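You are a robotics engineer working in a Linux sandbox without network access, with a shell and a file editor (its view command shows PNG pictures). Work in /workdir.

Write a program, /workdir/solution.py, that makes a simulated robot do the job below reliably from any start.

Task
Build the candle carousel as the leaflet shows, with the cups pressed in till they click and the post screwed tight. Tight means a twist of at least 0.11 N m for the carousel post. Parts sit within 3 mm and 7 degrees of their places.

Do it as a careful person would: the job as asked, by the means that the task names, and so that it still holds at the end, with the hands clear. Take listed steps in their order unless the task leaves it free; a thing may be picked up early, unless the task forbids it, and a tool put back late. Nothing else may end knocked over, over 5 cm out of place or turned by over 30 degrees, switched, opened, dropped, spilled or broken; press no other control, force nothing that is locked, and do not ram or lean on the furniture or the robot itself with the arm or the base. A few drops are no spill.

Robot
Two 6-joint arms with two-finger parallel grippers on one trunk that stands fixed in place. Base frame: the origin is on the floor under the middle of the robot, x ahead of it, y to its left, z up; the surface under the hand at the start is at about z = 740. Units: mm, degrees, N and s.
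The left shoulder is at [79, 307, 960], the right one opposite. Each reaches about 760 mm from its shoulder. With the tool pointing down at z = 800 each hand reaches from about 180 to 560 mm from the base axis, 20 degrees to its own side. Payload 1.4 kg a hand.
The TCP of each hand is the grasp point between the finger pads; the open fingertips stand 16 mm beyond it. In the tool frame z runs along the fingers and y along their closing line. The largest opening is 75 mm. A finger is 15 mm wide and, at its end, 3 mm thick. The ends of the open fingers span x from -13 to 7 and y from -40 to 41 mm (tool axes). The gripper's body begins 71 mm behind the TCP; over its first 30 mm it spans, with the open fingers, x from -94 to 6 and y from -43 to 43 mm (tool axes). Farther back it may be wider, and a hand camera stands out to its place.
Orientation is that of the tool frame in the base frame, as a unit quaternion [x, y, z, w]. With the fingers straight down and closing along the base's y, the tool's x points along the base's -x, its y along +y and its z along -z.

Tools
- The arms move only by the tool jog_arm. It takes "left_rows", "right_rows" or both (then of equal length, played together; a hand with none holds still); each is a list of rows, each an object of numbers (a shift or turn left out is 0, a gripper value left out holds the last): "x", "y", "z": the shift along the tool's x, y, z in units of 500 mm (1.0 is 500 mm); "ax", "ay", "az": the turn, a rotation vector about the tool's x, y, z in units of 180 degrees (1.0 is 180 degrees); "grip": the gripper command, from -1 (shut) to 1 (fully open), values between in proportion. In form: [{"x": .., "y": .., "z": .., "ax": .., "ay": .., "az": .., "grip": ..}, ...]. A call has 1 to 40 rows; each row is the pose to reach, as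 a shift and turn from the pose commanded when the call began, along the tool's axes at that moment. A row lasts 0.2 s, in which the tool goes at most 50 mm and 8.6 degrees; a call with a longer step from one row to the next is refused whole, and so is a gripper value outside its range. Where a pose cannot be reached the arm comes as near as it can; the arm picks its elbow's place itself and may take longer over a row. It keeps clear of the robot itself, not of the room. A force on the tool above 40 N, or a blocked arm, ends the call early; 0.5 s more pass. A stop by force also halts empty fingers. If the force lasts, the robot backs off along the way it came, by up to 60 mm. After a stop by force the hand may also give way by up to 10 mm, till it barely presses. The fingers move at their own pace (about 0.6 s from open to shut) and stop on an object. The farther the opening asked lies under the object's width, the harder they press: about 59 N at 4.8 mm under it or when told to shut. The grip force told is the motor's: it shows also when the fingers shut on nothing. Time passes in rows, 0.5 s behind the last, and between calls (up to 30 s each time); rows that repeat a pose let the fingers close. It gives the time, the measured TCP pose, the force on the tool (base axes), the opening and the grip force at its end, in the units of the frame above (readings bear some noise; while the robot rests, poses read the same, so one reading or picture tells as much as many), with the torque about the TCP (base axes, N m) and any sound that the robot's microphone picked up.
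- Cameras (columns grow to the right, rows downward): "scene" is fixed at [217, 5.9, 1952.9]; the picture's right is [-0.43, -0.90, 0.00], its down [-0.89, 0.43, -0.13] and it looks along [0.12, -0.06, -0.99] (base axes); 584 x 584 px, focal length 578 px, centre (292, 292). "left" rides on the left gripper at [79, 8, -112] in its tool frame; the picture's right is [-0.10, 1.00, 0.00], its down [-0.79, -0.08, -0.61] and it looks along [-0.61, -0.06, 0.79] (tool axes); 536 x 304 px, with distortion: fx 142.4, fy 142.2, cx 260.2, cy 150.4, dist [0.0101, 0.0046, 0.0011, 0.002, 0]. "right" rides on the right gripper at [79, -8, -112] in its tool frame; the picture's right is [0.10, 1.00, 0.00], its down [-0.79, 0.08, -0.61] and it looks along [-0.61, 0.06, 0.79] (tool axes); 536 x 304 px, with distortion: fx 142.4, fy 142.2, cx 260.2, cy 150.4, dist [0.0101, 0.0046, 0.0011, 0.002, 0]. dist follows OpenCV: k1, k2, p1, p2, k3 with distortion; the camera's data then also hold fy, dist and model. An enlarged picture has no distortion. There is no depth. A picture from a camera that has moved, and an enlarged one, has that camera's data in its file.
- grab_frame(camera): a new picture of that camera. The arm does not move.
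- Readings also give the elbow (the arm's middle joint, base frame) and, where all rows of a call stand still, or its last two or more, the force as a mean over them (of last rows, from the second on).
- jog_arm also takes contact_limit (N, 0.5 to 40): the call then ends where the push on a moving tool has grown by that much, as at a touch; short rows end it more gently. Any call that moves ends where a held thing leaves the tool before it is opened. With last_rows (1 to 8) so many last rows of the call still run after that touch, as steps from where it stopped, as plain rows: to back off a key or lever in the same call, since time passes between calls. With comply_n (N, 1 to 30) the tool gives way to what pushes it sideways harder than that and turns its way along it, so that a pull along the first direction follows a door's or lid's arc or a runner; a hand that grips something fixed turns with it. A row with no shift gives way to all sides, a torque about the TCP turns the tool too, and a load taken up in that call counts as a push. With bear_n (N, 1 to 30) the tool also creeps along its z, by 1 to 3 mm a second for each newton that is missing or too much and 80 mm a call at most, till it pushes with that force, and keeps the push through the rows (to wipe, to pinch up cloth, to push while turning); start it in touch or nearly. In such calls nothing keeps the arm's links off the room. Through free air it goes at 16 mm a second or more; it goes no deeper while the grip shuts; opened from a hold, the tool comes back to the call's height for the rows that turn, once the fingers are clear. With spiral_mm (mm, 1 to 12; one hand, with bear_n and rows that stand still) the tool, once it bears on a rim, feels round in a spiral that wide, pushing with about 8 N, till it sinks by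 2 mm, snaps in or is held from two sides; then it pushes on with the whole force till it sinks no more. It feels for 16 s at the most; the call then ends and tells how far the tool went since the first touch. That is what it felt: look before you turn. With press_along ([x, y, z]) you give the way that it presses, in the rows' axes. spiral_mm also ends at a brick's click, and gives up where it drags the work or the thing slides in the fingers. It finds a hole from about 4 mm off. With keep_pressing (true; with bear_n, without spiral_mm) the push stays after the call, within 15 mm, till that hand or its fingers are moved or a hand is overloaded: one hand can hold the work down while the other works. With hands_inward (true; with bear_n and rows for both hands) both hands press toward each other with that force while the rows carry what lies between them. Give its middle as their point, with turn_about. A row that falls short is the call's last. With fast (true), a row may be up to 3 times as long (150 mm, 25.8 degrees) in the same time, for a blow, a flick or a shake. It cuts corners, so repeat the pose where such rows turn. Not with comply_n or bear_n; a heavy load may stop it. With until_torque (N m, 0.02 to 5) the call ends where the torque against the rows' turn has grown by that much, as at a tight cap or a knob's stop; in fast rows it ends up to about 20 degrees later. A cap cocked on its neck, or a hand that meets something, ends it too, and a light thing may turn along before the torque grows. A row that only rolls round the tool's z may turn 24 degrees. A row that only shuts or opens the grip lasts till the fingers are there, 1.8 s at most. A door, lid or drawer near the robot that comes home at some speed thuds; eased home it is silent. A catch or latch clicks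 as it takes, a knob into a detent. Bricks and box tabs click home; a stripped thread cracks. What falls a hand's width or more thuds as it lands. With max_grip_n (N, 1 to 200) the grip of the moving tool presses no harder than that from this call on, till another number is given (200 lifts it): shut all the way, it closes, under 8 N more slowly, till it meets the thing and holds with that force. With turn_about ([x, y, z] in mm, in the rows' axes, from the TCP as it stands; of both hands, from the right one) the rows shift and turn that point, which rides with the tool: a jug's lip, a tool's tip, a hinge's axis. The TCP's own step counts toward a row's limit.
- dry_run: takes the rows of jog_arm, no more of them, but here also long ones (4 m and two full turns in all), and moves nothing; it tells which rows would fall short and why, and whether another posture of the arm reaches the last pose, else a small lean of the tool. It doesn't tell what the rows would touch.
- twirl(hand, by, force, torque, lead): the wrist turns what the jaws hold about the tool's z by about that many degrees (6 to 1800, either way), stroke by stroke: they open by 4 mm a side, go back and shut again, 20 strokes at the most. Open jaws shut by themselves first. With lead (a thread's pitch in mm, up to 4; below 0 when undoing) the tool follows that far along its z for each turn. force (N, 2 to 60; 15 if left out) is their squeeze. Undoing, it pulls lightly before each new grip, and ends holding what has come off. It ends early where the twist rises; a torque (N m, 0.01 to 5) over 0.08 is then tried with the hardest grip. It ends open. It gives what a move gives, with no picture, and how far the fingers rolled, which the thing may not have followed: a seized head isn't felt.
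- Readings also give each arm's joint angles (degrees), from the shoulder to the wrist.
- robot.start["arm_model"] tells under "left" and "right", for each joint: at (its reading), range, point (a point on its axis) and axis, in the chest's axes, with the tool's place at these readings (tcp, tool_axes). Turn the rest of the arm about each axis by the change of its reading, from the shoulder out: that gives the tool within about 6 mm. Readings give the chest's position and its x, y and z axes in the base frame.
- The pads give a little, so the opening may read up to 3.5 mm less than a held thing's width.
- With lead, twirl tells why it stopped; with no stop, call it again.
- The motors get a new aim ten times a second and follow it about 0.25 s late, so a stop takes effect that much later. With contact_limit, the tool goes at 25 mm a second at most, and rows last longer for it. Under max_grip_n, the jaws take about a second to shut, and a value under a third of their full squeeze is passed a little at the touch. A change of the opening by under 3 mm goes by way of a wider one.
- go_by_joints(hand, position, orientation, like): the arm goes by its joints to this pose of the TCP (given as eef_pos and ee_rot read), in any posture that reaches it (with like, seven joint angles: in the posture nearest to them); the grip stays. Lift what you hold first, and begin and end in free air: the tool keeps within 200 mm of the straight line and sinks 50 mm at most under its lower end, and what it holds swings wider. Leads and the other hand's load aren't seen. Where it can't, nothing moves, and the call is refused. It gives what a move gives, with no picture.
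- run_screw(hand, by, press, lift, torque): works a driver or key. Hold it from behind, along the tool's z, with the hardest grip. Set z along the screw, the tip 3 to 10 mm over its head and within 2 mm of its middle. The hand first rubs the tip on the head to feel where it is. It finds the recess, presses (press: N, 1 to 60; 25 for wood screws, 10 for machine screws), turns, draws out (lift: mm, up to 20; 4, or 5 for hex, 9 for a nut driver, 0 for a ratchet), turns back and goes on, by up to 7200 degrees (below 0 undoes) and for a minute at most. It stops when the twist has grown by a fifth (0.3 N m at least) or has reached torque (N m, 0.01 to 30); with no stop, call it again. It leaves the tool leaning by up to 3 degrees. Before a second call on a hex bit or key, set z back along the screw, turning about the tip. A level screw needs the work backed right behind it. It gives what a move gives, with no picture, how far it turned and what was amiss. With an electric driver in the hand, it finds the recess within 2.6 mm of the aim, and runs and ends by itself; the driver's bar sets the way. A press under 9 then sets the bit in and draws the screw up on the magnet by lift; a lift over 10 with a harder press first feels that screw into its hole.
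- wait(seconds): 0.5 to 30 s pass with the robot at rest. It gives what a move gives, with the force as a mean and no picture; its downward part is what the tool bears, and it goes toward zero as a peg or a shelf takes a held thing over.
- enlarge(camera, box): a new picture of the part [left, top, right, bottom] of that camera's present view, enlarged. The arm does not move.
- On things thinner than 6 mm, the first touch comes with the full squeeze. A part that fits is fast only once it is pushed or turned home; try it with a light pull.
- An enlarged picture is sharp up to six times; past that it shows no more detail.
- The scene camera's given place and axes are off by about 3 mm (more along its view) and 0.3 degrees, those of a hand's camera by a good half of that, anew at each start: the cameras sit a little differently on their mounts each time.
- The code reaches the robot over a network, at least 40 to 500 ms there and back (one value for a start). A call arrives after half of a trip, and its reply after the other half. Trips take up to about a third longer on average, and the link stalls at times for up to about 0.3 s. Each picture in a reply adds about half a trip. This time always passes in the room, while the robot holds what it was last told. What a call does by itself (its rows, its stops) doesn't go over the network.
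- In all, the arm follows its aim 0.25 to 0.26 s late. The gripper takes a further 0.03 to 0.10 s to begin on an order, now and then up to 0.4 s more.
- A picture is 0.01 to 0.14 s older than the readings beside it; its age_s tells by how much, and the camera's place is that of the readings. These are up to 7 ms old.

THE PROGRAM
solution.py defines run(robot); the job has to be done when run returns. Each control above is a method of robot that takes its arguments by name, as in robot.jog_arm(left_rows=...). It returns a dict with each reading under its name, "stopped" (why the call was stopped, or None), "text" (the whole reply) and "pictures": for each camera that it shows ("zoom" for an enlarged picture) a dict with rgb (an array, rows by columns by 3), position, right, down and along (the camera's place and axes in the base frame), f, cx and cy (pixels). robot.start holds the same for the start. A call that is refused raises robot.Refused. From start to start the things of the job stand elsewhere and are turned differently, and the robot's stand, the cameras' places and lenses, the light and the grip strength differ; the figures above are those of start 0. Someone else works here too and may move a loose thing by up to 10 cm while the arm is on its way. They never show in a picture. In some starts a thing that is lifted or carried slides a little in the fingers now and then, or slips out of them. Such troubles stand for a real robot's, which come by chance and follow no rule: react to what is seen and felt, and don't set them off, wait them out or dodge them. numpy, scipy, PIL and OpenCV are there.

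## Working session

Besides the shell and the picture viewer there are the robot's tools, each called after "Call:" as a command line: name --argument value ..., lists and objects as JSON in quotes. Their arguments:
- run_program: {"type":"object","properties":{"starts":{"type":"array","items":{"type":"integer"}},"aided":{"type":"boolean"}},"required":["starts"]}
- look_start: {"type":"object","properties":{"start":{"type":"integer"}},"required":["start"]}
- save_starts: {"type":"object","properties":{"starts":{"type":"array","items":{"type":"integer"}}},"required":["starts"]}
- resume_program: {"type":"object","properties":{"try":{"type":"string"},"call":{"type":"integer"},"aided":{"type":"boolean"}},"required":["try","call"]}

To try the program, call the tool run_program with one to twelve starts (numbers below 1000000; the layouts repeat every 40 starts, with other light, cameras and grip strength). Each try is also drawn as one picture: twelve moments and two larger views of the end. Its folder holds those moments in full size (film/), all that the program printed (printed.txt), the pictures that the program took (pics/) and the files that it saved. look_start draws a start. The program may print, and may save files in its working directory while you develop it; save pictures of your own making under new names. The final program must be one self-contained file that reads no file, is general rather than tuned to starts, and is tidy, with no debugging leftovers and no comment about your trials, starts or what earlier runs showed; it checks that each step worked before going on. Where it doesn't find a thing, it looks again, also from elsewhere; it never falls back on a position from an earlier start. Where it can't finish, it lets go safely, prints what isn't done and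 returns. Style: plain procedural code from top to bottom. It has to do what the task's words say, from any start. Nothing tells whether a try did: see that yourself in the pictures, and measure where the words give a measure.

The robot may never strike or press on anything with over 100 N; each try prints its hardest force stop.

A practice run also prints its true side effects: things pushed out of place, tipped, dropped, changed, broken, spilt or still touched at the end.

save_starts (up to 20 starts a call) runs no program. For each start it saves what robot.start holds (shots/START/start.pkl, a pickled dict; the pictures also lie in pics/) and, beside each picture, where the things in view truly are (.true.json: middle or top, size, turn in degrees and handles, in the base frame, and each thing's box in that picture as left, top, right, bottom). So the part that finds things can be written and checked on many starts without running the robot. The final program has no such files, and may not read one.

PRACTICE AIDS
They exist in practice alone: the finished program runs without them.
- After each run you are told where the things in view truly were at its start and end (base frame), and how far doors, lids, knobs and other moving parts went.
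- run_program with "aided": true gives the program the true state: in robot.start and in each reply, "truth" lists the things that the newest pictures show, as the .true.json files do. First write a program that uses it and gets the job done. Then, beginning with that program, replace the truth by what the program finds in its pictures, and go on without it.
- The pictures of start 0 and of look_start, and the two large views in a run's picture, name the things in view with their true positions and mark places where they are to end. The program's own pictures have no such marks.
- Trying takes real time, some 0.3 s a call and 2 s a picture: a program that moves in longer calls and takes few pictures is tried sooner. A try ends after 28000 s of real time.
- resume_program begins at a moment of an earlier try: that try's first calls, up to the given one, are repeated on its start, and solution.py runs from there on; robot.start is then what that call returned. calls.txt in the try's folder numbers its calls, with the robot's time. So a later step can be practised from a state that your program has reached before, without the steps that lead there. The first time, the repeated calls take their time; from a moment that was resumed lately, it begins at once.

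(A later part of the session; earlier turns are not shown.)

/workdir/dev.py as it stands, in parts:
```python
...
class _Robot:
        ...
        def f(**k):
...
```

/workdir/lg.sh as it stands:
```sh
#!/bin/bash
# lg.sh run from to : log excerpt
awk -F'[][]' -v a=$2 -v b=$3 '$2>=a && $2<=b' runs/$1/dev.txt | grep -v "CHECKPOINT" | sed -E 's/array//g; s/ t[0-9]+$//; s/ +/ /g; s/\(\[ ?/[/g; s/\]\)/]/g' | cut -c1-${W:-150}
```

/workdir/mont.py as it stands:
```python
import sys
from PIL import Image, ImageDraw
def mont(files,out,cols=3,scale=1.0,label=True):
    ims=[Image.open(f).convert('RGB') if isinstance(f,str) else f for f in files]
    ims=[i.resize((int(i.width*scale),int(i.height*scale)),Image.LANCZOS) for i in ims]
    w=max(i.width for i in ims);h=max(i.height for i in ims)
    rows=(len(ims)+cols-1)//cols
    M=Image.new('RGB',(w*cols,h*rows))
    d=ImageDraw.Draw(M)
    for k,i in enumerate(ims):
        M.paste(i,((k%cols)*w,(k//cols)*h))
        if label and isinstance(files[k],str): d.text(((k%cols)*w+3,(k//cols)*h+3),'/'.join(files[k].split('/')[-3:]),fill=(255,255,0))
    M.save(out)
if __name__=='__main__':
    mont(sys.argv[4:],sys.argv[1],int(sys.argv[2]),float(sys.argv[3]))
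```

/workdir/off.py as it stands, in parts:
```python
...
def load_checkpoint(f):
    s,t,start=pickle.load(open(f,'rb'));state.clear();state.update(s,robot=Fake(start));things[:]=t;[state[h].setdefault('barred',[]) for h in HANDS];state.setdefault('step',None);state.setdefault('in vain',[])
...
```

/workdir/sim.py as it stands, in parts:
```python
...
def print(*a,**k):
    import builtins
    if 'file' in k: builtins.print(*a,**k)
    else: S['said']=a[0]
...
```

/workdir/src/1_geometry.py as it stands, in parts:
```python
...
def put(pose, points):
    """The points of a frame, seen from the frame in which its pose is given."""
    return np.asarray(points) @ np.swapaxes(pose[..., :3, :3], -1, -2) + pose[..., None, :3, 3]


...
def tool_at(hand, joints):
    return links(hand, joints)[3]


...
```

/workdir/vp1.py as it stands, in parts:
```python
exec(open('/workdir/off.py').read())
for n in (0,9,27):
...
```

```bash
cd /workdir && python mont.py v/a.png 2 1 runs/045_start65/ov/0110_62_vane.png runs/045_start65/ov/0113_63_vane.png runs/045_start65/ov/0126_66_vane.png runs/045_start65/ov/0604_*.png; python - <<'E'
import pickle,numpy as np
exec(open('/workdir/off.py').read())
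load_checkpoint('runs/045_start65/'+sorted(glob.glob('runs/045_start65/cp*.pkl'),key=lambda f:abs(int(f.split('cp')[-1][:-4])-110))[0].split('/')[-1])
for m in pickle.load(open('runs/045_start65/moves.pkl','rb')):
    if 99<=m[6]<=120 or 603<=m[6]<=611:
        h=m[0];a=tool_at(h,m[2]);b=tool_at(h,m[5]);print(m[6],h,'aim tip',put(a,[(0,0,15)])[0].round(1),'got',put(b,[(0,0,15)])[0].round(1),m[2].round(),(m[5]-m[2]).round(1))
E
```

```text
99 right aim tip [ 190.9 -274.1  787.5] got [ 195.  -274.5  786.1] [ 42.  30. 134.  53. 103. -12.] [-3.4 -1.  -0.2 -0.6 -0.8  0.4]
101 right aim tip [ 191.3 -269.   782. ] got [ 195.  -274.5  786.1] [ 43.  32. 132.  53. 102. -11.] [-4.3 -3.5  1.3 -0.6 -0.3 -0.1]
102 right aim tip [ 191.3 -269.   782. ] got [ 195.  -274.5  786.1] [ 43.  32. 132.  53. 102. -11.] [-4.3 -3.5  1.3 -0.6 -0.3 -0.1]
103 right aim tip [ 191.3 -269.   782. ] got [ 195.  -274.5  786.1] [ 43.  32. 132.  53. 102. -11.] [-4.3 -3.5  1.3 -0.6 -0.3 -0.1]
104 right aim tip [ 191.9 -269.3  765. ] got [ 195.5 -274.7  785.8] [ 43.  36. 132.  49. 102. -11.] [-3.8 -7.1  1.4  3.  -0.   0.1]
105 right aim tip [ 195.5 -274.7  785.8] got [ 196.  -283.4  807.8] [ 39.  29. 134.  52. 102. -11.] [-3.6 -7.   1.3  3.7  0.3 -0.1]
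108 right aim tip [ 196.  -283.4  807.8] got [ 196.  -283.4  807.8] [ 35.  22. 135.  56. 102. -11.] [ 0.  0. -0.  0.  0.  0.]
109 right aim tip [ 226.4 -336.4  860.6] got [ 225.6 -335.6  861.3] [-33. -19. 143.  58.  87.  53.] [-0.4  0.2 -0.1  0.4 -0.4 -0.2]
112 right aim tip [ 240.7 -309.7  780. ] got [ 240.4 -308.9  779. ] [-12.  21. 133.  46.  85.  13.] [ 0.   0.3  0.1 -0.2 -0.1  0.3]
114 right aim tip [ 240.  -307.9  743.4] got [ 237.9 -307.2  743.4] [-12.  28. 134.  37.  85.  13.] [ 0.2  0.1  0.2  0.1 -0.  -0.3]
115 right aim tip [ 240.  -307.9  743.4] got [ 240.9 -308.5  743.9] [-12.  28. 134.  37.  85.  13.] [-0.1 -0.1 -0.1  0.1 -0.  -0.1]
117 right aim tip [ 319.8 -301.5  743.4] got [ 309.  -302.2  745.5] [ -8.  38. 114.  47.  84.  17.] [-0.   0.1  0.7  1.4  0.6 -0.2]
119 right aim tip [ 311.8 -302.1  743.4] got [ 311.6 -301.2  743.3] [ -8.  37. 116.  46.  84.  16.] [ 0.1 -0.1  0.2 -0.2 -0.2 -0.1]
120 right aim tip [ 311.5 -301.4  779. ] got [ 316.6 -302.2  774.2] [ -8.  32. 115.  53.  84.  16.] [-0.1  0.   0.4 -2.  -0.   0.2]
603 right aim tip [ 215.8 -296.6  780. ] got [ 215.7 -296.3  780.1] [-24.  11. 146.  40.  79.  32.] [ 0.3 -0.4  0.2 -0.2  0.1 -0.3]
605 right aim tip [ 216.1 -297.2  743.8] got [ 214.5 -296.6  743.3] [-25.  21. 148.  29.  79.  32.] [ 0.1  0.2  0.2 -0.   0.1  0.3]
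607 right aim tip [ 296.  -294.7  743.8] got [ 297.1 -297.   743.8] [-17.  30. 129.  36.  77.  39.] [-0.2  0.2 -0.5  0.3  0.4 -0.3]
609 right aim tip [ 288.  -294.9  743.8] got [ 286.6 -294.   742.9] [-18.  29. 131.  35.  77.  39.] [ 0.2  0.1  0.3 -0.3  0.1 -0. ]
610 right aim tip [ 286.7 -294.   780.1] got [ 287.4 -295.   780.2] [-17.  22. 130.  43.  77.  39.] [-0.2 -0.1 -0.  -0.1  0.  -0.1]
611 right aim tip [ 270.9 -254.5  827.8] got [ 270.7 -254.8  827.8] [  8. -12. 144.  48.  70. -90.] [-0.3  0.1 -0.1  0.2 -0.2 -0.3]
```

View /workdir/v/a.png

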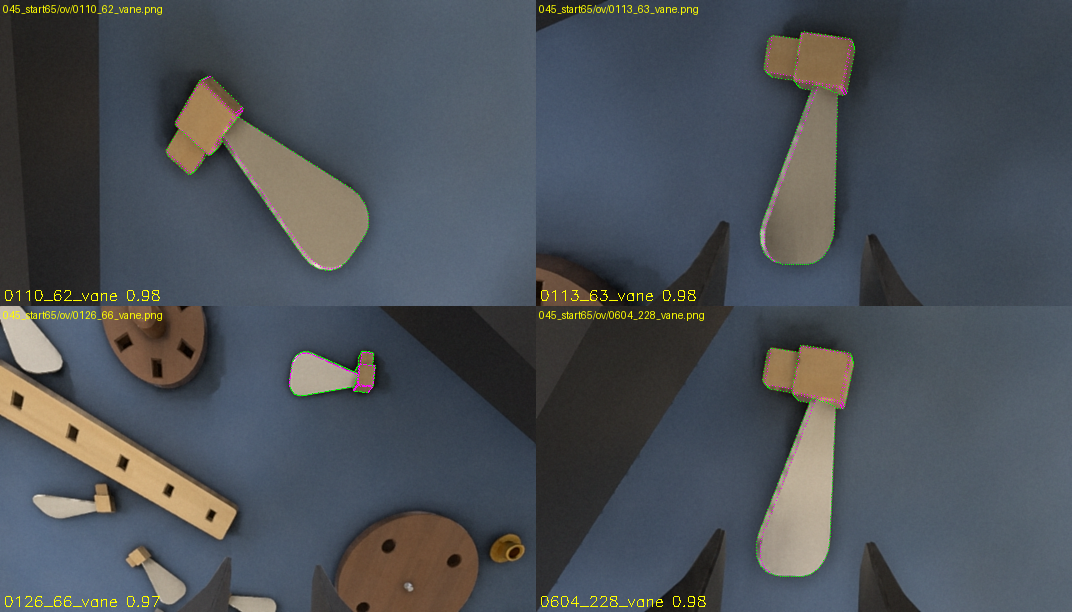

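View /workdir/runs/045_start62/film.png

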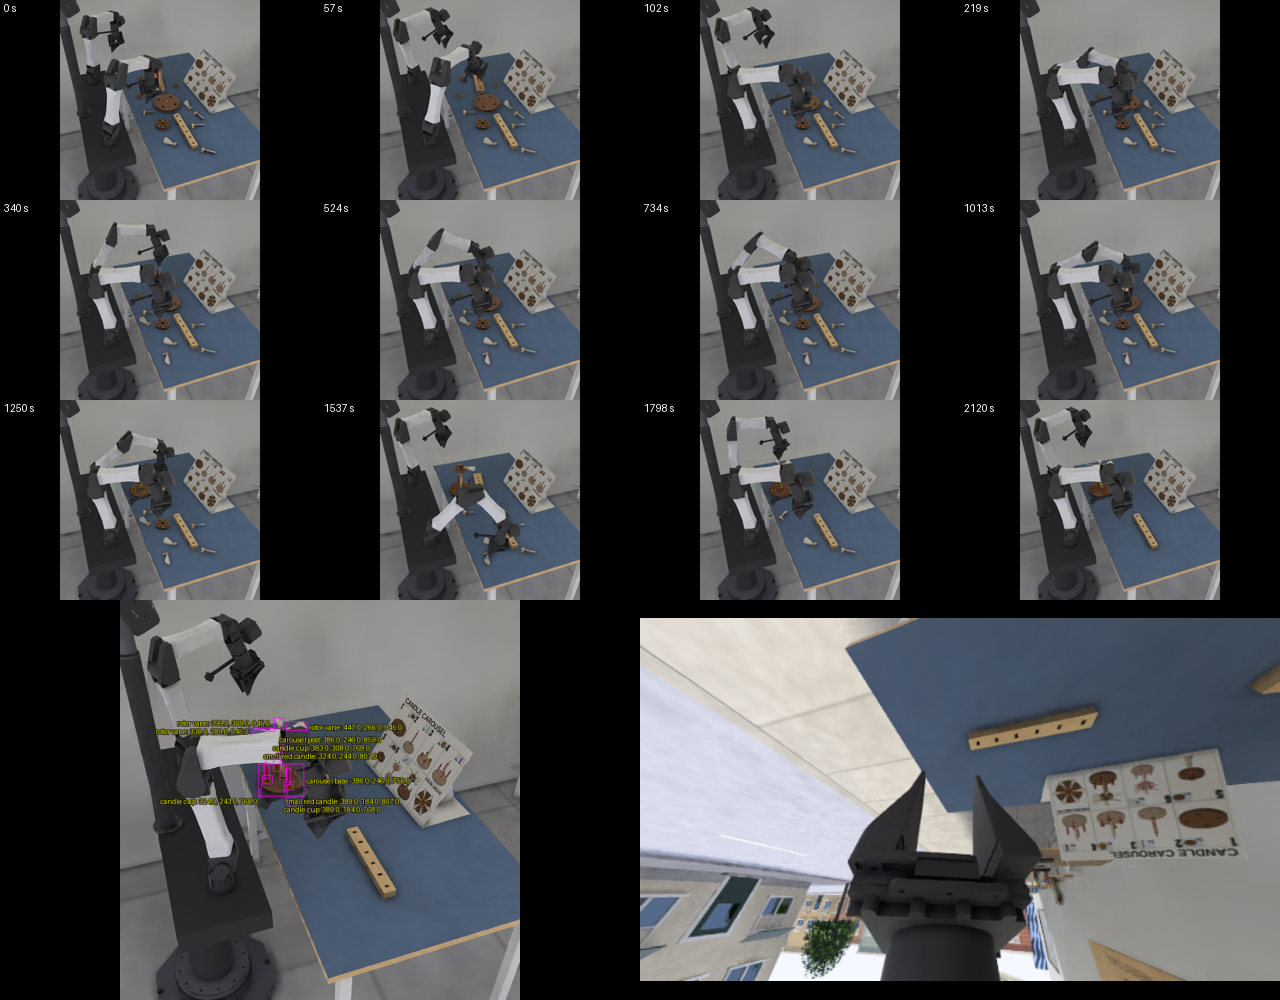

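```bash
cd /workdir && W=170 ./lg.sh 045_start62 108 140 | grep -v TEXT | cut -c1-180; echo; W=170 ./lg.sh 045_start68 760 790 | grep -v TEXT| cut -c1-180;  echo; W=170 ./lg.sh 045_start67 262 305 | grep -v TEXT| cut -c1-180
```

```text
[112] recognise vane pic 112 [319. -82. 757.] q 0.91 ([310.4, -85.2, 749. ], [115., -4., -75.])
[113] see hub q 0.76 at [ 407.8 -150. 754.1] [-11.8 0.4 0.1] d [ 2.5 -2.9 -0.3] rot 0.2
[115] recognise vane pic 115 [ 661. -157. 747.] q 0.98 ([664.6, -157.9, 747.6], [-77., -5., -74.])
[116] see vane q 1.00 at [ 586. -233.7 746.7] [-17.8 -2.8 -76. ] d [ 4.6 -2.2 -1.7] rot 0.9
[116] nudge vane [ 664.59 -157.91 747.6 ] left width -12 total inf cost inf pick then 163 [ 656.38 -153.75] [ 642.74 -114.03] -45
[116] nudge vane [ 664.59 -157.91 747.6 ] left width 32 total inf cost inf pick then 133 [ 653.57 -120.93] [627.58 -45.27] -60
[116] TROUBLE no way was found to take the vane to its place 
[119] recognise vane pic 119 [ 665. -158. 748.] q 0.97 ([667.7, -159.1, 748.8], [-77., -4., -75.])
[120] see vane q 1.00 at [ 590.8 -235.4 745.2] [-17.3 -3.7 -75.5] d [ 4.8 -1.7 -1.5] rot 1.2
[120] nudge vane [ 667.69 -159.09 748.85] right width -12 total 310 cost 100 pick then 86 [ 665.75 -209.55] [ 675.15 -160.44] 45
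[120] nudge vane [ 667.69 -159.09 748.85] left width 32 total inf cost inf pick then 127 [ 656.47 -122.18] [630.21 -46.62] -60
[120] plan vane right 18 pick 93 onward 0 finish 0 best pick 93 best finish 0 turn 0.0 tilts 46 120
[123] see vane q 0.89 at [ 650.4 -126.6 744.6] [-76.2 -4.1 -75.7] d [-5. 2.7 -0.5] rot 1.2
[128] see vane q 0.92 at [ 650.8 -127.6 744.3] [-76.3 -4.1 -75.6] d [ 0.4 -1. -0.3] rot 0.2
[134] load vane q 0.89 first 0.89 change [ 0.4 0.1 -1.9 -0.8 2.1 -2.1] w 14.7
[136] load vane q 0.93 first 0.93 change [ 0.7 -0.2 -0.6 0.2 0.3 2. ] w 14.7

[761] see hub q 0.66 at [428.6 15.4 942.3] [-3.8 0.1 0.1] d [-1.2 -0. 0.6] rot 3.2
[762] see vane q 0.98 at [411.3 -12.3 942.8] [-123.4 4.5 -1.7] d [ 0.9 -0.5 0.2] rot 1.7
[762] sits vane q 0.98 [0.65 1.04 0.49] tilt 4.7
[764] recognise vane pic 764 [ 602. -425. 747.] q 0.99 ([599. , -427.1, 748.3], [-135., -4., -75.])
[764] plan vane right 17 pick 34 onward 109 finish inf best pick 33 best finish 36 turn 0 tilts 37 112
[767] see vane q 0.94 at [ 619.9 -400. 742.3] [-135.4 -6.2 -70.9] d [ 2.1 1. -2.3] rot 4.8
[770] see vane q 0.92 at [ 617.8 -400.6 744.4] [-135.1 -4.3 -75.4] d [-2.1 -0.6 2.2] rot 4.9
[774] TROUBLE the fingers missed the vane 
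[779] recognise vane pic 779 [ 599. -427. 748.] q 0.99 ([599.4, -421.5, 748.3], [-124., -4., -75.])
[779] plan vane right 16 pick 30 onward 107 finish inf best pick 30 best finish 36 turn 0 tilts 30 105
[782] see vane q 0.98 at [ 612.7 -388.9 744.7] [-124.1 -4.4 -75.2] d [-0.4 3.4 0. ] rot 0.4
[785] see vane q 0.96 at [ 613.4 -392. 743.6] [-124.8 -5.7 -72.2] d [ 0.6 -3.1 -1.1] rot 3.3

[263] pushed cup 14.0 gap 0.2 height nan clicks True [2.6, -2.0, 13.5]
[268] recognise cup pic 268 [518. 264. 754.] q 0.68 ([520.2, 260.3, 752.4], [-2., -0., 0.])
[268] plan cup left 5 pick 1 onward 4 finish 4 best pick 1 best finish 4 turn 0.0 tilts 0 0
[271] see cup q 0.70 at [519.2 259.6 749.9] [-2.3 -0. 0.1] d [-1. -0.7 -0.5] rot 0.3
[274] see cup q 0.71 at [519.7 260.3 749.3] [-2.3 -0. 0. ] d [ 0.5 0.7 -0.6] rot 0.1
[277] TROUBLE the cup has slipped from the fingers 
[279] STOP jog_arm stopped in row 1 (left hand): the held thing left the tool; the commanded pose is now the measured one
[279] TROUBLE the left arm was stopped: stopped in row 1 (left hand): the held thing left the tool; the commanded pose is now the measured one 
[282] recognise cup pic 282 [519. 261. 754.] q 0.91 ([518.9, 262.8, 751.4], [-4., -0., 0.])
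[284] recognise cup pic 284 [345. 415. 755.] q 0.87 ([345.8, 417.6, 751.2], [-3., -0., 1.])
[284] plan cup left 5 pick 0 onward 4 finish 4 best pick 0 best finish 4 turn 0.0 tilts 1 0
[287] see cup q 0.69 at [344. 416.9 749.1] [-2.6 0. 0.1] d [-1.7 -0.7 -0.2] rot 0.8
[290] see cup q 0.71 at [344.4 416.3 748.8] [-2.6 0. 0.1] d [ 0.4 -0.6 -0.3] rot 0.0
[295] load cup q 0.69 first 0.69 change [-0.6 0.1 -0.5 -0.3 -0.5 0. ] w 19.6
[295] seat costs [ 7. 42. 5.]
[295] route 120 5
[298] load cup q 0.88 first 0.88 change [ 0.7 0.1 0.9 0.2 3.6 -0.1] w 19.6
[299] see base q 0.87 at [301.9 -22.1 761. ] [81.2 0.2 0.2] d [-0.6 -0.4 0.2] rot 0.1
[301] see base q 0.88 at [301.9 -23.7 761.3] [81.1 0.3 0.1] d [-0. -1.6 0.4] rot 0.2
[303] see base q 0.87 at [301.6 -23.6 761. ] [81.2 0.3 0.2] d [-0.4 0.1 -0.3] rot 0.1
[305] load cup q 0.87 first 0.87 change [ 0. -0. -0. 0.1 0.1 -0. ] w 19.6
```

```bash
cd /workdir && rm -rf old/src_045 && cp -r src old/src_045; df -h /workdir | tail -1; du -sh runs
```

```text
/dev/vda        252G   16G   66G  20% /
14G	runs
```

Call:
run_program --starts '[80,81,82,83,84,85,86,87,88,89]'

```text
start 80: the program ran to its end; ended at 1852 s after 976 calls; force stops 0; side effects: none; picture: runs/046_start80/film.png
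truly, at the start (base frame, mm): carousel base middle [369.0, -172.0, 756.0], turned 15.0 degrees; small red candle middle [451.0, 220.0, 788.0], turned -109.0 degrees; small red candle middle [438.0, 182.0, 788.0], turned -109.0 degrees; small red candle middle [425.0, 145.0, 788.0], turned -109.0 degrees; small red candle middle [413.0, 107.0, 788.0], turned -109.0 degrees; rotor hub middle [326.0, -535.0, 762.0], turned -116.0 degrees; rotor vane middle [504.0, -337.0, 770.0], turned 0.0 degrees; rotor vane middle [423.0, -615.0, 750.0], turned 62.0 degrees; rotor vane middle [554.0, -455.0, 750.0], turned -167.0 degrees; rotor vane middle [611.0, -288.0, 750.0], turned 26.0 degrees; rotor vane middle [366.0, -365.0, 750.0], turned 78.0 degrees; rotor vane middle [573.0, -609.0, 750.0], turned -29.0 degrees; candle cup middle [284.0, 120.0, 754.0], turned -8.0 degrees; candle cup middle [606.0, -103.0, 754.0], turned -114.0 degrees; candle cup middle [645.0, 92.0, 754.0], turned 111.0 degrees; candle cup middle [589.0, -170.0, 754.0], turned 166.0 degrees
truly, at the end (base frame, mm): carousel base middle [318.0, -80.0, 756.0], turned 30.0 degrees; small red candle middle [258.0, -65.0, 807.0], turned 91.0 degrees; small red candle middle [302.0, -140.0, 807.0], turned 104.0 degrees; small red candle middle [378.0, -95.0, 807.0], turned 0.0 degrees; small red candle middle [334.0, -20.0, 807.0], turned -61.0 degrees; rotor hub middle [318.0, -80.0, 946.0], turned -62.0 degrees; rotor vane middle [254.0, -78.0, 945.0], turned 178.0 degrees; rotor vane middle [383.0, -82.0, 945.0], turned -2.0 degrees; rotor vane middle [352.0, -25.0, 945.0], turned 58.0 degrees; rotor vane middle [288.0, -23.0, 945.0], turned 118.0 degrees; rotor vane middle [284.0, -135.0,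 944.0], turned -122.0 degrees; rotor vane middle [349.0, -137.0, 944.0], turned -62.0 degrees; candle cup middle [334.0, -20.0, 768.0], turned 49.0 degrees; candle cup middle [302.0, -140.0, 768.0], turned -163.0 degrees; candle cup middle [378.0, -96.0, 768.0], turned -99.0 degrees; candle cup middle [258.0, -64.0, 768.0], turned 119.0 degrees
The carousel is built.

start 81: the program ran to its end; ended at 2130 s after 1181 calls; force stops 0; side effects: none; picture: runs/046_start81/film.png
truly, at the start (base frame, mm): carousel base middle [519.0, -109.0, 756.0], turned -90.0 degrees; small red candle middle [529.0, 286.0, 788.0], turned -86.0 degrees; small red candle middle [532.0, 246.0, 788.0], turned -86.0 degrees; small red candle middle [534.0, 206.0, 788.0], turned -86.0 degrees; small red candle middle [537.0, 166.0, 788.0], turned -86.0 degrees; rotor hub middle [355.0, -152.0, 762.0], turned 81.0 degrees; rotor vane middle [587.0, -273.0, 750.0], turned 140.0 degrees; rotor vane middle [629.0, -374.0, 750.0], turned 122.0 degrees; rotor vane middle [564.0, -581.0, 750.0], turned -125.0 degrees; rotor vane middle [460.0, -531.0, 750.0], turned 75.0 degrees; rotor vane middle [444.0, -402.0, 750.0], turned 164.0 degrees; rotor vane middle [366.0, -468.0, 750.0], turned 179.0 degrees; candle cup middle [412.0, 120.0, 754.0], turned 161.0 degrees; candle cup middle [545.0, 40.0, 754.0], turned 89.0 degrees; candle cup middle [660.0, 207.0, 754.0], turned -144.0 degrees; candle cup middle [661.0, 53.0, 754.0], turned -143.0 degrees
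truly, at the end (base frame, mm): carousel base middle [378.0, -6.0, 756.0], turned -72.0 degrees; small red candle middle [433.0, -34.0, 807.0], turned 62.0 degrees; small red candle middle [323.0, 22.0, 807.0], turned -163.0 degrees; small red candle middle [350.0, -61.0, 807.0], turned 138.0 degrees; small red candle middle [406.0, 49.0, 807.0], turned 33.0 degrees; rotor hub middle [378.0, -6.0, 946.0], turned 107.0 degrees; rotor vane middle [333.0, -53.0, 945.0], turned -133.0 degrees; rotor vane middle [359.0, 56.0, 945.0], turned 107.0 degrees; rotor vane middle [397.0, -68.0, 944.0], turned -73.0 degrees; rotor vane middle [441.0, -21.0, 944.0], turned -13.0 degrees; rotor vane middle [315.0, 8.0, 945.0], turned 167.0 degrees; rotor vane middle [422.0, 41.0, 945.0], turned 47.0 degrees; candle cup middle [433.0, -34.0, 768.0], turned -75.0 degrees; candle cup middle [323.0, 23.0, 768.0], turned -132.0 degrees; candle cup middle [406.0, 49.0, 768.0], turned -169.0 degrees; candle cup middle [350.0, -61.0, 768.0], turned -100.0 degrees
The carousel is built.

start 82: the program ran to its end; ended at 1662 s after 989 calls; force stops 0; side effects: none; picture: runs/046_start82/film.png
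truly, at the start (base frame, mm): carousel base middle [533.0, -10.0, 756.0], turned 138.0 degrees; small red candle middle [570.0, 358.0, 788.0], turned -88.0 degrees; small red candle middle [571.0, 318.0, 788.0], turned -88.0 degrees; small red candle middle [573.0, 278.0, 788.0], turned -88.0 degrees; small red candle middle [574.0, 238.0, 788.0], turned -88.0 degrees; rotor hub middle [382.0, -216.0, 762.0], turned -94.0 degrees; rotor vane middle [612.0, -206.0, 750.0], turned 78.0 degrees; rotor vane middle [590.0, -409.0, 750.0], turned 87.0 degrees; rotor vane middle [362.0, -114.0, 750.0], turned -98.0 degrees; rotor vane middle [572.0, -328.0, 770.0], turned 6.0 degrees; rotor vane middle [427.0, -419.0, 750.0], turned 139.0 degrees; rotor vane middle [468.0, -305.0, 750.0], turned 76.0 degrees; candle cup middle [370.0, 196.0, 754.0], turned 149.0 degrees; candle cup middle [336.0, 302.0, 754.0], turned -107.0 degrees; candle cup middle [483.0, 331.0, 754.0], turned 146.0 degrees; candle cup middle [342.0, 407.0, 754.0], turned -126.0 degrees
truly, at the end (base frame, mm): carousel base middle [382.0, 58.0, 756.0], turned 5.0 degrees; small red candle middle [429.0, 17.0, 807.0], turned -113.0 degrees; small red candle middle [341.0, 10.0, 807.0], turned -144.0 degrees; small red candle middle [422.0, 105.0, 807.0], turned 82.0 degrees; small red candle middle [334.0, 98.0, 807.0], turned 95.0 degrees; rotor hub middle [382.0, 58.0, 946.0], turned 18.0 degrees; rotor vane middle [320.0, 38.0, 945.0], turned -162.0 degrees; rotor vane middle [430.0, 14.0, 944.0], turned -43.0 degrees; rotor vane middle [368.0, -6.0, 945.0], turned -103.0 degrees; rotor vane middle [396.0, 121.0, 945.0], turned 78.0 degrees; rotor vane middle [444.0, 77.0, 944.0], turned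 18.0 degrees; rotor vane middle [334.0, 101.0, 945.0], turned 138.0 degrees; candle cup middle [422.0, 105.0, 768.0], turned 153.0 degrees; candle cup middle [341.0, 11.0, 768.0], turned -175.0 degrees; candle cup middle [429.0, 18.0, 768.0], turned 88.0 degrees; candle cup middle [334.0, 98.0, 768.0], turned -79.0 degrees
The carousel is built.

start 83: the program ran to its end; ended at 2561 s after 1219 calls; force stops 0; side effects: none; picture: runs/046_start83/film.png
truly, at the start (base frame, mm): carousel base middle [496.0, -19.0, 756.0], turned 11.0 degrees; small red candle middle [538.0, 381.0, 788.0], turned -68.0 degrees; small red candle middle [553.0, 344.0, 788.0], turned -68.0 degrees; small red candle middle [568.0, 306.0, 788.0], turned -68.0 degrees; small red candle middle [583.0, 269.0, 788.0], turned -68.0 degrees; rotor hub middle [356.0, -396.0, 762.0], turned 51.0 degrees; rotor vane middle [591.0, -444.0, 750.0], turned -128.0 degrees; rotor vane middle [298.0, -12.0, 750.0], turned 153.0 degrees; rotor vane middle [584.0, -343.0, 750.0], turned -176.0 degrees; rotor vane middle [322.0, -94.0, 750.0], turned 60.0 degrees; rotor vane middle [315.0, -188.0, 750.0], turned -3.0 degrees; rotor vane middle [530.0, -198.0, 750.0], turned 106.0 degrees; candle cup middle [439.0, 164.0, 754.0], turned -5.0 degrees; candle cup middle [431.0, 322.0, 754.0], turned -162.0 degrees; candle cup middle [317.0, 260.0, 754.0], turned -91.0 degrees; candle cup middle [401.0, 428.0, 754.0], turned 31.0 degrees
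truly, at the end (base frame, mm): carousel base middle [317.0, 159.0, 756.0], turned 26.0 degrees; small red candle middle [258.0, 178.0, 807.0], turned 100.0 degrees; small red candle middle [375.0, 138.0, 807.0], turned -126.0 degrees; small red candle middle [337.0, 217.0, 807.0], turned 25.0 degrees; small red candle middle [297.0, 100.0, 807.0], turned 9.0 degrees; rotor hub middle [317.0, 158.0, 946.0], turned 65.0 degrees; rotor vane middle [289.0, 100.0, 944.0], turned -115.0 degrees; rotor vane middle [252.0, 153.0, 945.0], turned -175.0 degrees; rotor vane middle [354.0, 105.0, 945.0], turned -55.0 degrees; rotor vane middle [280.0, 212.0, 945.0], turned 125.0 degrees; rotor vane middle [345.0, 217.0, 945.0], turned 65.0 degrees; rotor vane middle [381.0, 163.0, 945.0], turned 5.0 degrees; candle cup middle [337.0, 217.0, 768.0], turned 19.0 degrees; candle cup middle [258.0, 179.0, 768.0], turned 59.0 degrees; candle cup middle [297.0, 100.0, 768.0], turned 132.0 degrees; candle cup middle [376.0, 139.0, 768.0], turned 12.0 degrees
The carousel is built.

start 84: the program ran to its end; ended at 1842 s after 1013 calls; force stops 0; side effects: none; picture: runs/046_start84/film.png
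truly, at the start (base frame, mm): carousel base middle [407.0, -97.0, 756.0], turned -149.0 degrees; small red candle middle [443.0, 262.0, 788.0], turned -102.0 degrees; small red candle middle [435.0, 223.0, 788.0], turned -102.0 degrees; small red candle middle [427.0, 184.0, 788.0], turned -102.0 degrees; small red candle middle [419.0, 145.0, 788.0], turned -102.0 degrees; rotor hub middle [258.0, -343.0, 762.0], turned -159.0 degrees; rotor vane middle [290.0, -470.0, 750.0], turned -137.0 degrees; rotor vane middle [203.0, -10.0, 750.0], turned 106.0 degrees; rotor vane middle [479.0, -313.0, 750.0], turned 160.0 degrees; rotor vane middle [377.0, -630.0, 750.0], turned -94.0 degrees; rotor vane middle [481.0, -424.0, 750.0], turned 77.0 degrees; rotor vane middle [404.0, -541.0, 770.0], turned -3.0 degrees; candle cup middle [275.0, 188.0, 754.0], turned 147.0 degrees; candle cup middle [523.0, 263.0, 754.0], turned -32.0 degrees; candle cup middle [432.0, 396.0, 754.0], turned -126.0 degrees; candle cup middle [242.0, -214.0, 754.0], turned 119.0 degrees
truly, at the end (base frame, mm): carousel base middle [406.0, -98.0, 756.0], turned -148.0 degrees; small red candle middle [392.0, -159.0, 807.0], turned 123.0 degrees; small red candle middle [466.0, -112.0, 807.0], turned -174.0 degrees; small red candle middle [420.0, -38.0, 807.0], turned -27.0 degrees; small red candle middle [346.0, -84.0, 807.0], turned 138.0 degrees; rotor hub middle [406.0, -98.0, 946.0], turned 115.0 degrees; rotor vane middle [378.0, -40.0, 945.0], turned 115.0 degrees; rotor vane middle [434.0, -157.0, 945.0], turned -65.0 degrees; rotor vane middle [369.0, -151.0, 944.0], turned -125.0 degrees; rotor vane middle [470.0, -104.0, 945.0], turned -5.0 degrees; rotor vane middle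 [341.0, -93.0, 945.0], turned 175.0 degrees; rotor vane middle [443.0, -45.0, 945.0], turned 55.0 degrees; candle cup middle [346.0, -84.0, 768.0], turned 59.0 degrees; candle cup middle [466.0, -112.0, 768.0], turned -152.0 degrees; candle cup middle [392.0, -158.0, 768.0], turned 59.0 degrees; candle cup middle [420.0, -37.0, 768.0], turned 79.0 degrees
The carousel is built.

start 85: the program ran to its end; ended at 1816 s after 1000 calls; force stops 0; side effects: none; picture: runs/046_start85/film.png
truly, at the start (base frame, mm): carousel base middle [475.0, -22.0, 756.0], turned 97.0 degrees; small red candle middle [554.0, 312.0, 788.0], turned -105.0 degrees; small red candle middle [544.0, 273.0, 788.0], turned -105.0 degrees; small red candle middle [533.0, 234.0, 788.0], turned -105.0 degrees; small red candle middle [523.0, 196.0, 788.0], turned -105.0 degrees; rotor hub middle [432.0, -245.0, 762.0], turned 88.0 degrees; rotor vane middle [428.0, -368.0, 750.0], turned -57.0 degrees; rotor vane middle [658.0, -44.0, 750.0], turned -53.0 degrees; rotor vane middle [619.0, -243.0, 750.0], turned -127.0 degrees; rotor vane middle [552.0, -375.0, 770.0], turned 0.0 degrees; rotor vane middle [435.0, -451.0, 750.0], turned 141.0 degrees; rotor vane middle [586.0, -526.0, 750.0], turned -111.0 degrees; candle cup middle [630.0, 309.0, 754.0], turned 133.0 degrees; candle cup middle [423.0, 365.0, 754.0], turned 5.0 degrees; candle cup middle [590.0, 386.0, 754.0], turned 32.0 degrees; candle cup middle [333.0, 98.0, 754.0], turned -122.0 degrees
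truly, at the end (base frame, mm): carousel base middle [381.0, -23.0, 756.0], turned -159.0 degrees; small red candle middle [438.0, -48.0, 807.0], turned -143.0 degrees; small red candle middle [356.0, -80.0, 807.0], turned -158.0 degrees; small red candle middle [324.0, 1.0, 807.0], turned -127.0 degrees; small red candle middle [406.0, 34.0, 807.0], turned -54.0 degrees; rotor hub middle [382.0, -24.0, 946.0], turned 69.0 degrees; rotor vane middle [340.0, 26.0, 945.0], turned 129.0 degrees; rotor vane middle [358.0, -84.0, 945.0], turned -111.0 degrees; rotor vane middle [318.0, -34.0, 945.0], turned -171.0 degrees; rotor vane middle [405.0, 37.0, 945.0], turned 69.0 degrees; rotor vane middle [445.0, -13.0, 945.0], turned 9.0 degrees; rotor vane middle [423.0, -74.0, 944.0], turned -51.0 degrees; candle cup middle [438.0, -48.0, 768.0], turned -100.0 degrees; candle cup middle [356.0, -80.0, 768.0], turned -78.0 degrees; candle cup middle [324.0, 2.0, 768.0], turned 146.0 degrees; candle cup middle [406.0, 33.0, 768.0], turned -87.0 degrees
The carousel is built.

start 86: the program ran to its end; ended at 1772 s after 930 calls; force stops 0; side effects: none; picture: runs/046_start86/film.png
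truly, at the start (base frame, mm): carousel base middle [405.0, -140.0, 756.0], turned -51.0 degrees; small red candle middle [554.0, 213.0, 788.0], turned -91.0 degrees; small red candle middle [553.0, 173.0, 788.0], turned -91.0 degrees; small red candle middle [552.0, 133.0, 788.0], turned -91.0 degrees; small red candle middle [551.0, 93.0, 788.0], turned -91.0 degrees; rotor hub middle [336.0, -355.0, 762.0], turned -89.0 degrees; rotor vane middle [452.0, -325.0, 770.0], turned 0.0 degrees; rotor vane middle [522.0, -398.0, 750.0], turned 40.0 degrees; rotor vane middle [525.0, -488.0, 750.0], turned 144.0 degrees; rotor vane middle [343.0, -580.0, 750.0], turned 122.0 degrees; rotor vane middle [274.0, -463.0, 750.0], turned -9.0 degrees; rotor vane middle [500.0, -629.0, 750.0], turned -3.0 degrees; candle cup middle [253.0, 279.0, 754.0], turned 117.0 degrees; candle cup middle [443.0, 265.0, 754.0], turned -100.0 degrees; candle cup middle [382.0, 289.0, 754.0], turned -165.0 degrees; candle cup middle [240.0, 42.0, 754.0], turned -89.0 degrees
truly, at the end (base frame, mm): carousel base middle [340.0, -40.0, 756.0], turned -35.0 degrees; small red candle middle [350.0, -101.0, 807.0], turned 24.0 degrees; small red candle middle [401.0, -30.0, 807.0], turned 83.0 degrees; small red candle middle [329.0, 21.0, 807.0], turned 70.0 degrees; rotor hub middle [340.0, -41.0, 946.0], turned 34.0 degrees; rotor vane middle [286.0, -76.0, 945.0], turned -146.0 degrees; rotor vane middle [282.0, -12.0, 945.0], turned 154.0 degrees; rotor vane middle [394.0, -5.0, 945.0], turned 34.0 degrees; rotor vane middle [398.0, -69.0, 945.0], turned -26.0 degrees; rotor vane middle [335.0, 24.0, 945.0], turned 94.0 degrees; rotor vane middle [344.0, -105.0, 945.0], turned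 -87.0 degrees; candle cup middle [350.0, -101.0, 768.0], turned 35.0 degrees; candle cup middle [329.0, 21.0, 768.0], turned -126.0 degrees; candle cup middle [401.0, -30.0, 768.0], turned -110.0 degrees; carousel post middle [340.0, -40.0, 859.0], turned 25.0 degrees; vane rack middle [418.0, -450.0, 753.0], turned -89.0 degrees
The carousel is built.

start 87: the program ran to its end; ended at 1794 s after 941 calls; force stops 0; side effects: none; picture: runs/046_start87/film.png
truly, at the start (base frame, mm): carousel base middle [522.0, -61.0, 756.0], turned 0.0 degrees; small red candle middle [493.0, 254.0, 788.0], turned -94.0 degrees; small red candle middle [490.0, 214.0, 788.0], turned -94.0 degrees; small red candle middle [488.0, 174.0, 788.0], turned -94.0 degrees; small red candle middle [485.0, 134.0, 788.0], turned -94.0 degrees; rotor hub middle [332.0, -371.0, 762.0], turned -73.0 degrees; rotor vane middle [632.0, -253.0, 750.0], turned 118.0 degrees; rotor vane middle [522.0, -256.0, 750.0], turned -103.0 degrees; rotor vane middle [533.0, -613.0, 750.0], turned -40.0 degrees; rotor vane middle [415.0, -522.0, 750.0], turned 170.0 degrees; rotor vane middle [633.0, -445.0, 750.0], turned -40.0 degrees; rotor vane middle [633.0, -553.0, 750.0], turned 43.0 degrees; candle cup middle [324.0, 244.0, 754.0], turned 45.0 degrees; candle cup middle [409.0, 154.0, 754.0], turned 168.0 degrees; candle cup middle [372.0, -234.0, 754.0], turned -2.0 degrees; candle cup middle [580.0, 288.0, 754.0], turned 132.0 degrees
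truly, at the end (base frame, mm): carousel base middle [363.0, -57.0, 756.0], turned -103.0 degrees; small red candle middle [396.0, -109.0, 807.0], turned -165.0 degrees; small red candle middle [330.0, -4.0, 807.0], turned -13.0 degrees; small red candle middle [311.0, -90.0, 807.0], turned -177.0 degrees; small red candle middle [416.0, -24.0, 807.0], turned -73.0 degrees; rotor hub middle [363.0, -57.0, 946.0], turned -50.0 degrees; rotor vane middle [386.0, 3.0, 945.0], turned 70.0 degrees; rotor vane middle [322.0, -7.0, 945.0], turned 129.0 degrees; rotor vane middle [300.0, -69.0, 945.0], turned -169.0 degrees; rotor vane middle [427.0, -47.0, 945.0], turned 10.0 degrees; rotor vane middle [404.0, -107.0, 945.0], turned -50.0 degrees; rotor vane middle [340.0, -118.0, 945.0], turned -110.0 degrees; candle cup middle [416.0, -24.0, 768.0], turned 66.0 degrees; candle cup middle [311.0, -90.0, 768.0], turned 124.0 degrees; candle cup middle [330.0, -5.0, 768.0], turned 45.0 degrees; candle cup middle [396.0, -110.0, 768.0], turned -137.0 degrees
The carousel is built.

start 88: the program ran to its end; ended at 1907 s after 1127 calls; force stops 0; side effects: none; picture: runs/046_start88/film.png
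truly, at the start (base frame, mm): carousel base middle [448.0, -1.0, 756.0], turned -89.0 degrees; small red candle middle [488.0, 333.0, 788.0], turned -92.0 degrees; small red candle middle [486.0, 293.0, 788.0], turned -92.0 degrees; small red candle middle [484.0, 253.0, 788.0], turned -92.0 degrees; small red candle middle [482.0, 213.0, 788.0], turned -92.0 degrees; rotor hub middle [269.0, -196.0, 762.0], turned 163.0 degrees; rotor vane middle [352.0, -408.0, 750.0], turned -64.0 degrees; rotor vane middle [440.0, -196.0, 763.0], turned -160.0 degrees; rotor vane middle [563.0, -145.0, 750.0], turned -43.0 degrees; rotor vane middle [539.0, -334.0, 750.0], turned -127.0 degrees; rotor vane middle [551.0, -410.0, 750.0], turned -4.0 degrees; rotor vane middle [280.0, -77.0, 750.0], turned 67.0 degrees; candle cup middle [388.0, 279.0, 754.0], turned -83.0 degrees; candle cup middle [376.0, 140.0, 754.0], turned 111.0 degrees; candle cup middle [429.0, 482.0, 754.0], turned 28.0 degrees; candle cup middle [576.0, 258.0, 754.0], turned 88.0 degrees
truly, at the end (base frame, mm): carousel base middle [294.0, 105.0, 756.0], turned -87.0 degrees; small red candle middle [248.0, 147.0, 807.0], turned -13.0 degrees; small red candle middle [340.0, 64.0, 807.0], turned -163.0 degrees; small red candle middle [252.0, 60.0, 807.0], turned -162.0 degrees; small red candle middle [336.0, 152.0, 807.0], turned -88.0 degrees; rotor hub middle [294.0, 105.0, 946.0], turned 126.0 degrees; rotor vane middle [321.0, 164.0, 945.0], turned 66.0 degrees; rotor vane middle [332.0, 52.0, 944.0], turned -54.0 degrees; rotor vane middle [230.0, 98.0, 945.0], turned -174.0 degrees; rotor vane middle [256.0, 157.0, 945.0], turned 126.0 degrees; rotor vane middle [358.0, 111.0, 945.0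], turned 6.0 degrees; rotor vane middle [267.0, 46.0, 945.0], turned -114.0 degrees; candle cup middle [336.0, 151.0, 768.0], turned -4.0 degrees; candle cup middle [252.0, 59.0, 768.0], turned 68.0 degrees; candle cup middle [340.0, 63.0, 768.0], turned 150.0 degrees; candle cup middle [248.0, 147.0, 768.0], turned -105.0 degrees
The carousel is built.

start 89: the program ran to its end; ended at 1943 s after 961 calls; force stops 0; side effects: none; picture: runs/046_start89/film.png
truly, at the start (base frame, mm): carousel base middle [411.0, -81.0, 756.0], turned -111.0 degrees; small red candle middle [423.0, 278.0, 788.0], turned -99.0 degrees; small red candle middle [417.0, 238.0, 788.0], turned -99.0 degrees; small red candle middle [411.0, 198.0, 788.0], turned -99.0 degrees; small red candle middle [405.0, 159.0, 788.0], turned -99.0 degrees; rotor hub middle [233.0, -299.0, 762.0], turned -100.0 degrees; rotor vane middle [371.0, -232.0, 750.0], turned -23.0 degrees; rotor vane middle [295.0, -431.0, 750.0], turned -104.0 degrees; rotor vane middle [528.0, -480.0, 750.0], turned 12.0 degrees; rotor vane middle [362.0, -496.0, 750.0], turned 101.0 degrees; rotor vane middle [518.0, -589.0, 750.0], turned -154.0 degrees; rotor vane middle [552.0, -259.0, 750.0], turned 74.0 degrees; candle cup middle [590.0, 232.0, 754.0], turned 93.0 degrees; candle cup middle [500.0, 151.0, 754.0], turned 97.0 degrees; candle cup middle [220.0, -135.0, 754.0], turned -94.0 degrees; candle cup middle [508.0, 79.0, 754.0], turned 145.0 degrees
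truly, at the end (base frame, mm): carousel base middle [378.0, -34.0, 756.0], turned -94.0 degrees; small red candle middle [419.0, -81.0, 807.0], turned -154.0 degrees; small red candle middle [331.0, -76.0, 807.0], turned 102.0 degrees; small red candle middle [337.0, 12.0, 807.0], turned -33.0 degrees; small red candle middle [425.0, 7.0, 807.0], turned -63.0 degrees; rotor hub middle [378.0, -35.0, 946.0], turned 122.0 degrees; rotor vane middle [313.0, -37.0, 945.0], turned -178.0 degrees; rotor vane middle [409.0, 22.0, 945.0], turned 62.0 degrees; rotor vane middle [413.0, -90.0, 945.0], turned -58.0 degrees; rotor vane middle [443.0, -33.0, 945.0], turned 2.0 degrees; rotor vane middle [348.0, -92.0, 945.0], turned -118.0 degrees; rotor vane middle [344.0, 20.0, 945.0], turned 122.0 degrees; candle cup middle [419.0, -81.0, 768.0], turned 44.0 degrees; candle cup middle [332.0, -76.0, 768.0], turned -11.0 degrees; candle cup middle [337.0, 12.0, 768.0], turned -65.0 degrees; candle cup middle [425.0, 7.0, 768.0], turned 175.0 degrees
The carousel is built.
```

```bash
cd /workdir; for s in 80 81 82 83 84 85 86 87 88 89; do echo "== $s"; grep -h -E "TROUBLE|STOP|nudge|thud|END|Traceback|crack" runs/046_start$s/dev.txt | grep -v "torque grew"| cut -c1-170; done; grep -h -o "heard:.*" runs/046_start8*/dev.txt | cut -c1-60 | sort | uniq -c | sort -rn | head;  for s in 80 81 82 83 84 85 86 87 88 89; do grep -E "\] stroke " runs/046_start$s/dev.txt | tail -3| cut -d' ' -f3- | tr '\n' '|'; echo; done
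```

```text
== 80
[313] STOP jog_arm stopped in row 13 (right hand): the held thing left the tool; the commanded pose is now the measured one
[313] TROUBLE the right arm was stopped: stopped in row 13 (right hand): the held thing left the tool; the commanded pose is now the measured one 
[976] END real 2013 s cpu 295 s rss 444
== 81
[85] TROUBLE the base is not where it was seen 
[156] TROUBLE the base is not where it was seen 
[428] STOP jog_arm stopped in row 4 (left hand): the arm was blocked; the commanded pose is now the measured one
[428] TROUBLE the left arm was stopped: stopped in row 4 (left hand): the arm was blocked; the commanded pose is now the measured one 
[549] STOP jog_arm stopped in row 4 (left hand): the arm was blocked; the commanded pose is now the measured one
[549] TROUBLE the left arm was stopped: stopped in row 4 (left hand): the arm was blocked; the commanded pose is now the measured one 
[1067] TROUBLE something is in the way of the right hand 
[1181] END real 2339 s cpu 330 s rss 477
== 82
[898] nudge vane [ 585.37 -414.85  748.55] right width -12 total 159 cost 36 pick then 20 [ 566.04 -470.  ] [ 593.15 -418.73] 30
[898] nudge vane [ 585.37 -414.85  748.55] left width 32 total inf cost inf pick then 139 [ 582.48 -376.  ] [ 579.51 -296.05] -60
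[989] END real 1938 s cpu 261 s rss 439
== 83
[419] STOP jog_arm stopped in row 10 (left hand): the held thing left the tool; the commanded pose is now the measured one
[419] TROUBLE the left arm was stopped: stopped in row 10 (left hand): the held thing left the tool; the commanded pose is now the measured one 
[502] TROUBLE the cup is not where it was seen 
[1012] TROUBLE the work is out of the right arm's reach 
[1219] END real 2660 s cpu 377 s rss 517
== 84
[79] TROUBLE something is in the way of the left hand 
[84] nudge vane [199.89  -8.99 751.1 ] left width -12 total 115 cost 27 pick then 2 [187.51 -65.19] [233.56  -7.27] -30
[84] nudge vane [199.89  -8.99 751.1 ] left width 32 total 23 cost 22 pick then 1 [209.72 -38.09] [259.5   24.53] -20
[89] TROUBLE something is in the way of the left hand 
[936] nudge vane [202.1   -8.92 750.34] right width -12 total 165 cost 23 pick then 39 [208.01 -66.32] [217.57  -1.02] -15
[936] nudge vane [202.1   -8.92 750.34] left width 32 total inf cost inf pick then 179 [186.43  26.73] [156.89 101.08] -60
[1013] END real 2106 s cpu 302 s rss 481
== 85
[400] TROUBLE something is in the way of the left hand 
[1000] END real 1985 s cpu 280 s rss 445
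== 86
[930] END real 1931 s cpu 262 s rss 431
== 87
[941] END real 1954 s cpu 272 s rss 436
== 88
[1127] END real 2199 s cpu 376 s rss 756
== 89
[961] END real 2094 s cpu 291 s rss 414
     38 heard: snap
      2 heard: snap | stops so far: 1
      1 heard: snap | stops so far: 2
      1 heard: pop
 lag 0.4 slip -0.0 height 0.4|stopped lag 1.0 slip 0.3 height 0.6|stopped lag 1.1 slip 0.3 height 0.9|
 lag 0.5 slip 0.0 height 0.4|stopped lag 0.7 slip 1.5 height 0.4|stopped lag 1.9 slip 1.9 height 0.3|
 lag 0.3 slip 0.1 height 0.4|stopped lag 0.4 slip 0.6 height 0.4|stopped lag 0.9 slip 1.3 height 0.7|
stopped lag 2.8 slip 0.5 height 0.2| lag 2.5 slip -0.1 height -0.5| lag 2.7 slip -0.3 height -0.8|
 lag 0.5 slip -0.0 height 0.2|stopped lag 1.2 slip 0.4 height 0.7|stopped lag 0.3 slip 0.2 height 0.8|
stopped lag 1.2 slip 0.4 height 0.8| lag 3.2 slip -0.4 height 0.0| lag 2.8 slip -0.1 height 0.1|
 lag 0.8 slip 0.1 height 0.3|stopped lag 1.1 slip 0.9 height 0.5|stopped lag 2.5 slip 0.8 height 0.5|
 lag 0.1 slip 0.2 height 0.4|stopped lag 0.3 slip 1.3 height 0.7|stopped lag 1.4 slip 1.0 height -0.1|
 lag 1.6 slip -1.7 height 0.2|stopped lag 1.8 slip 1.3 height 0.4|stopped lag 2.1 slip 0.6 height 0.3|
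 lag 0.2 slip 0.2 height 0.2|stopped lag 3.0 slip 0.9 height 0.9|stopped lag 3.2 slip 0.9 height 1.0|
```

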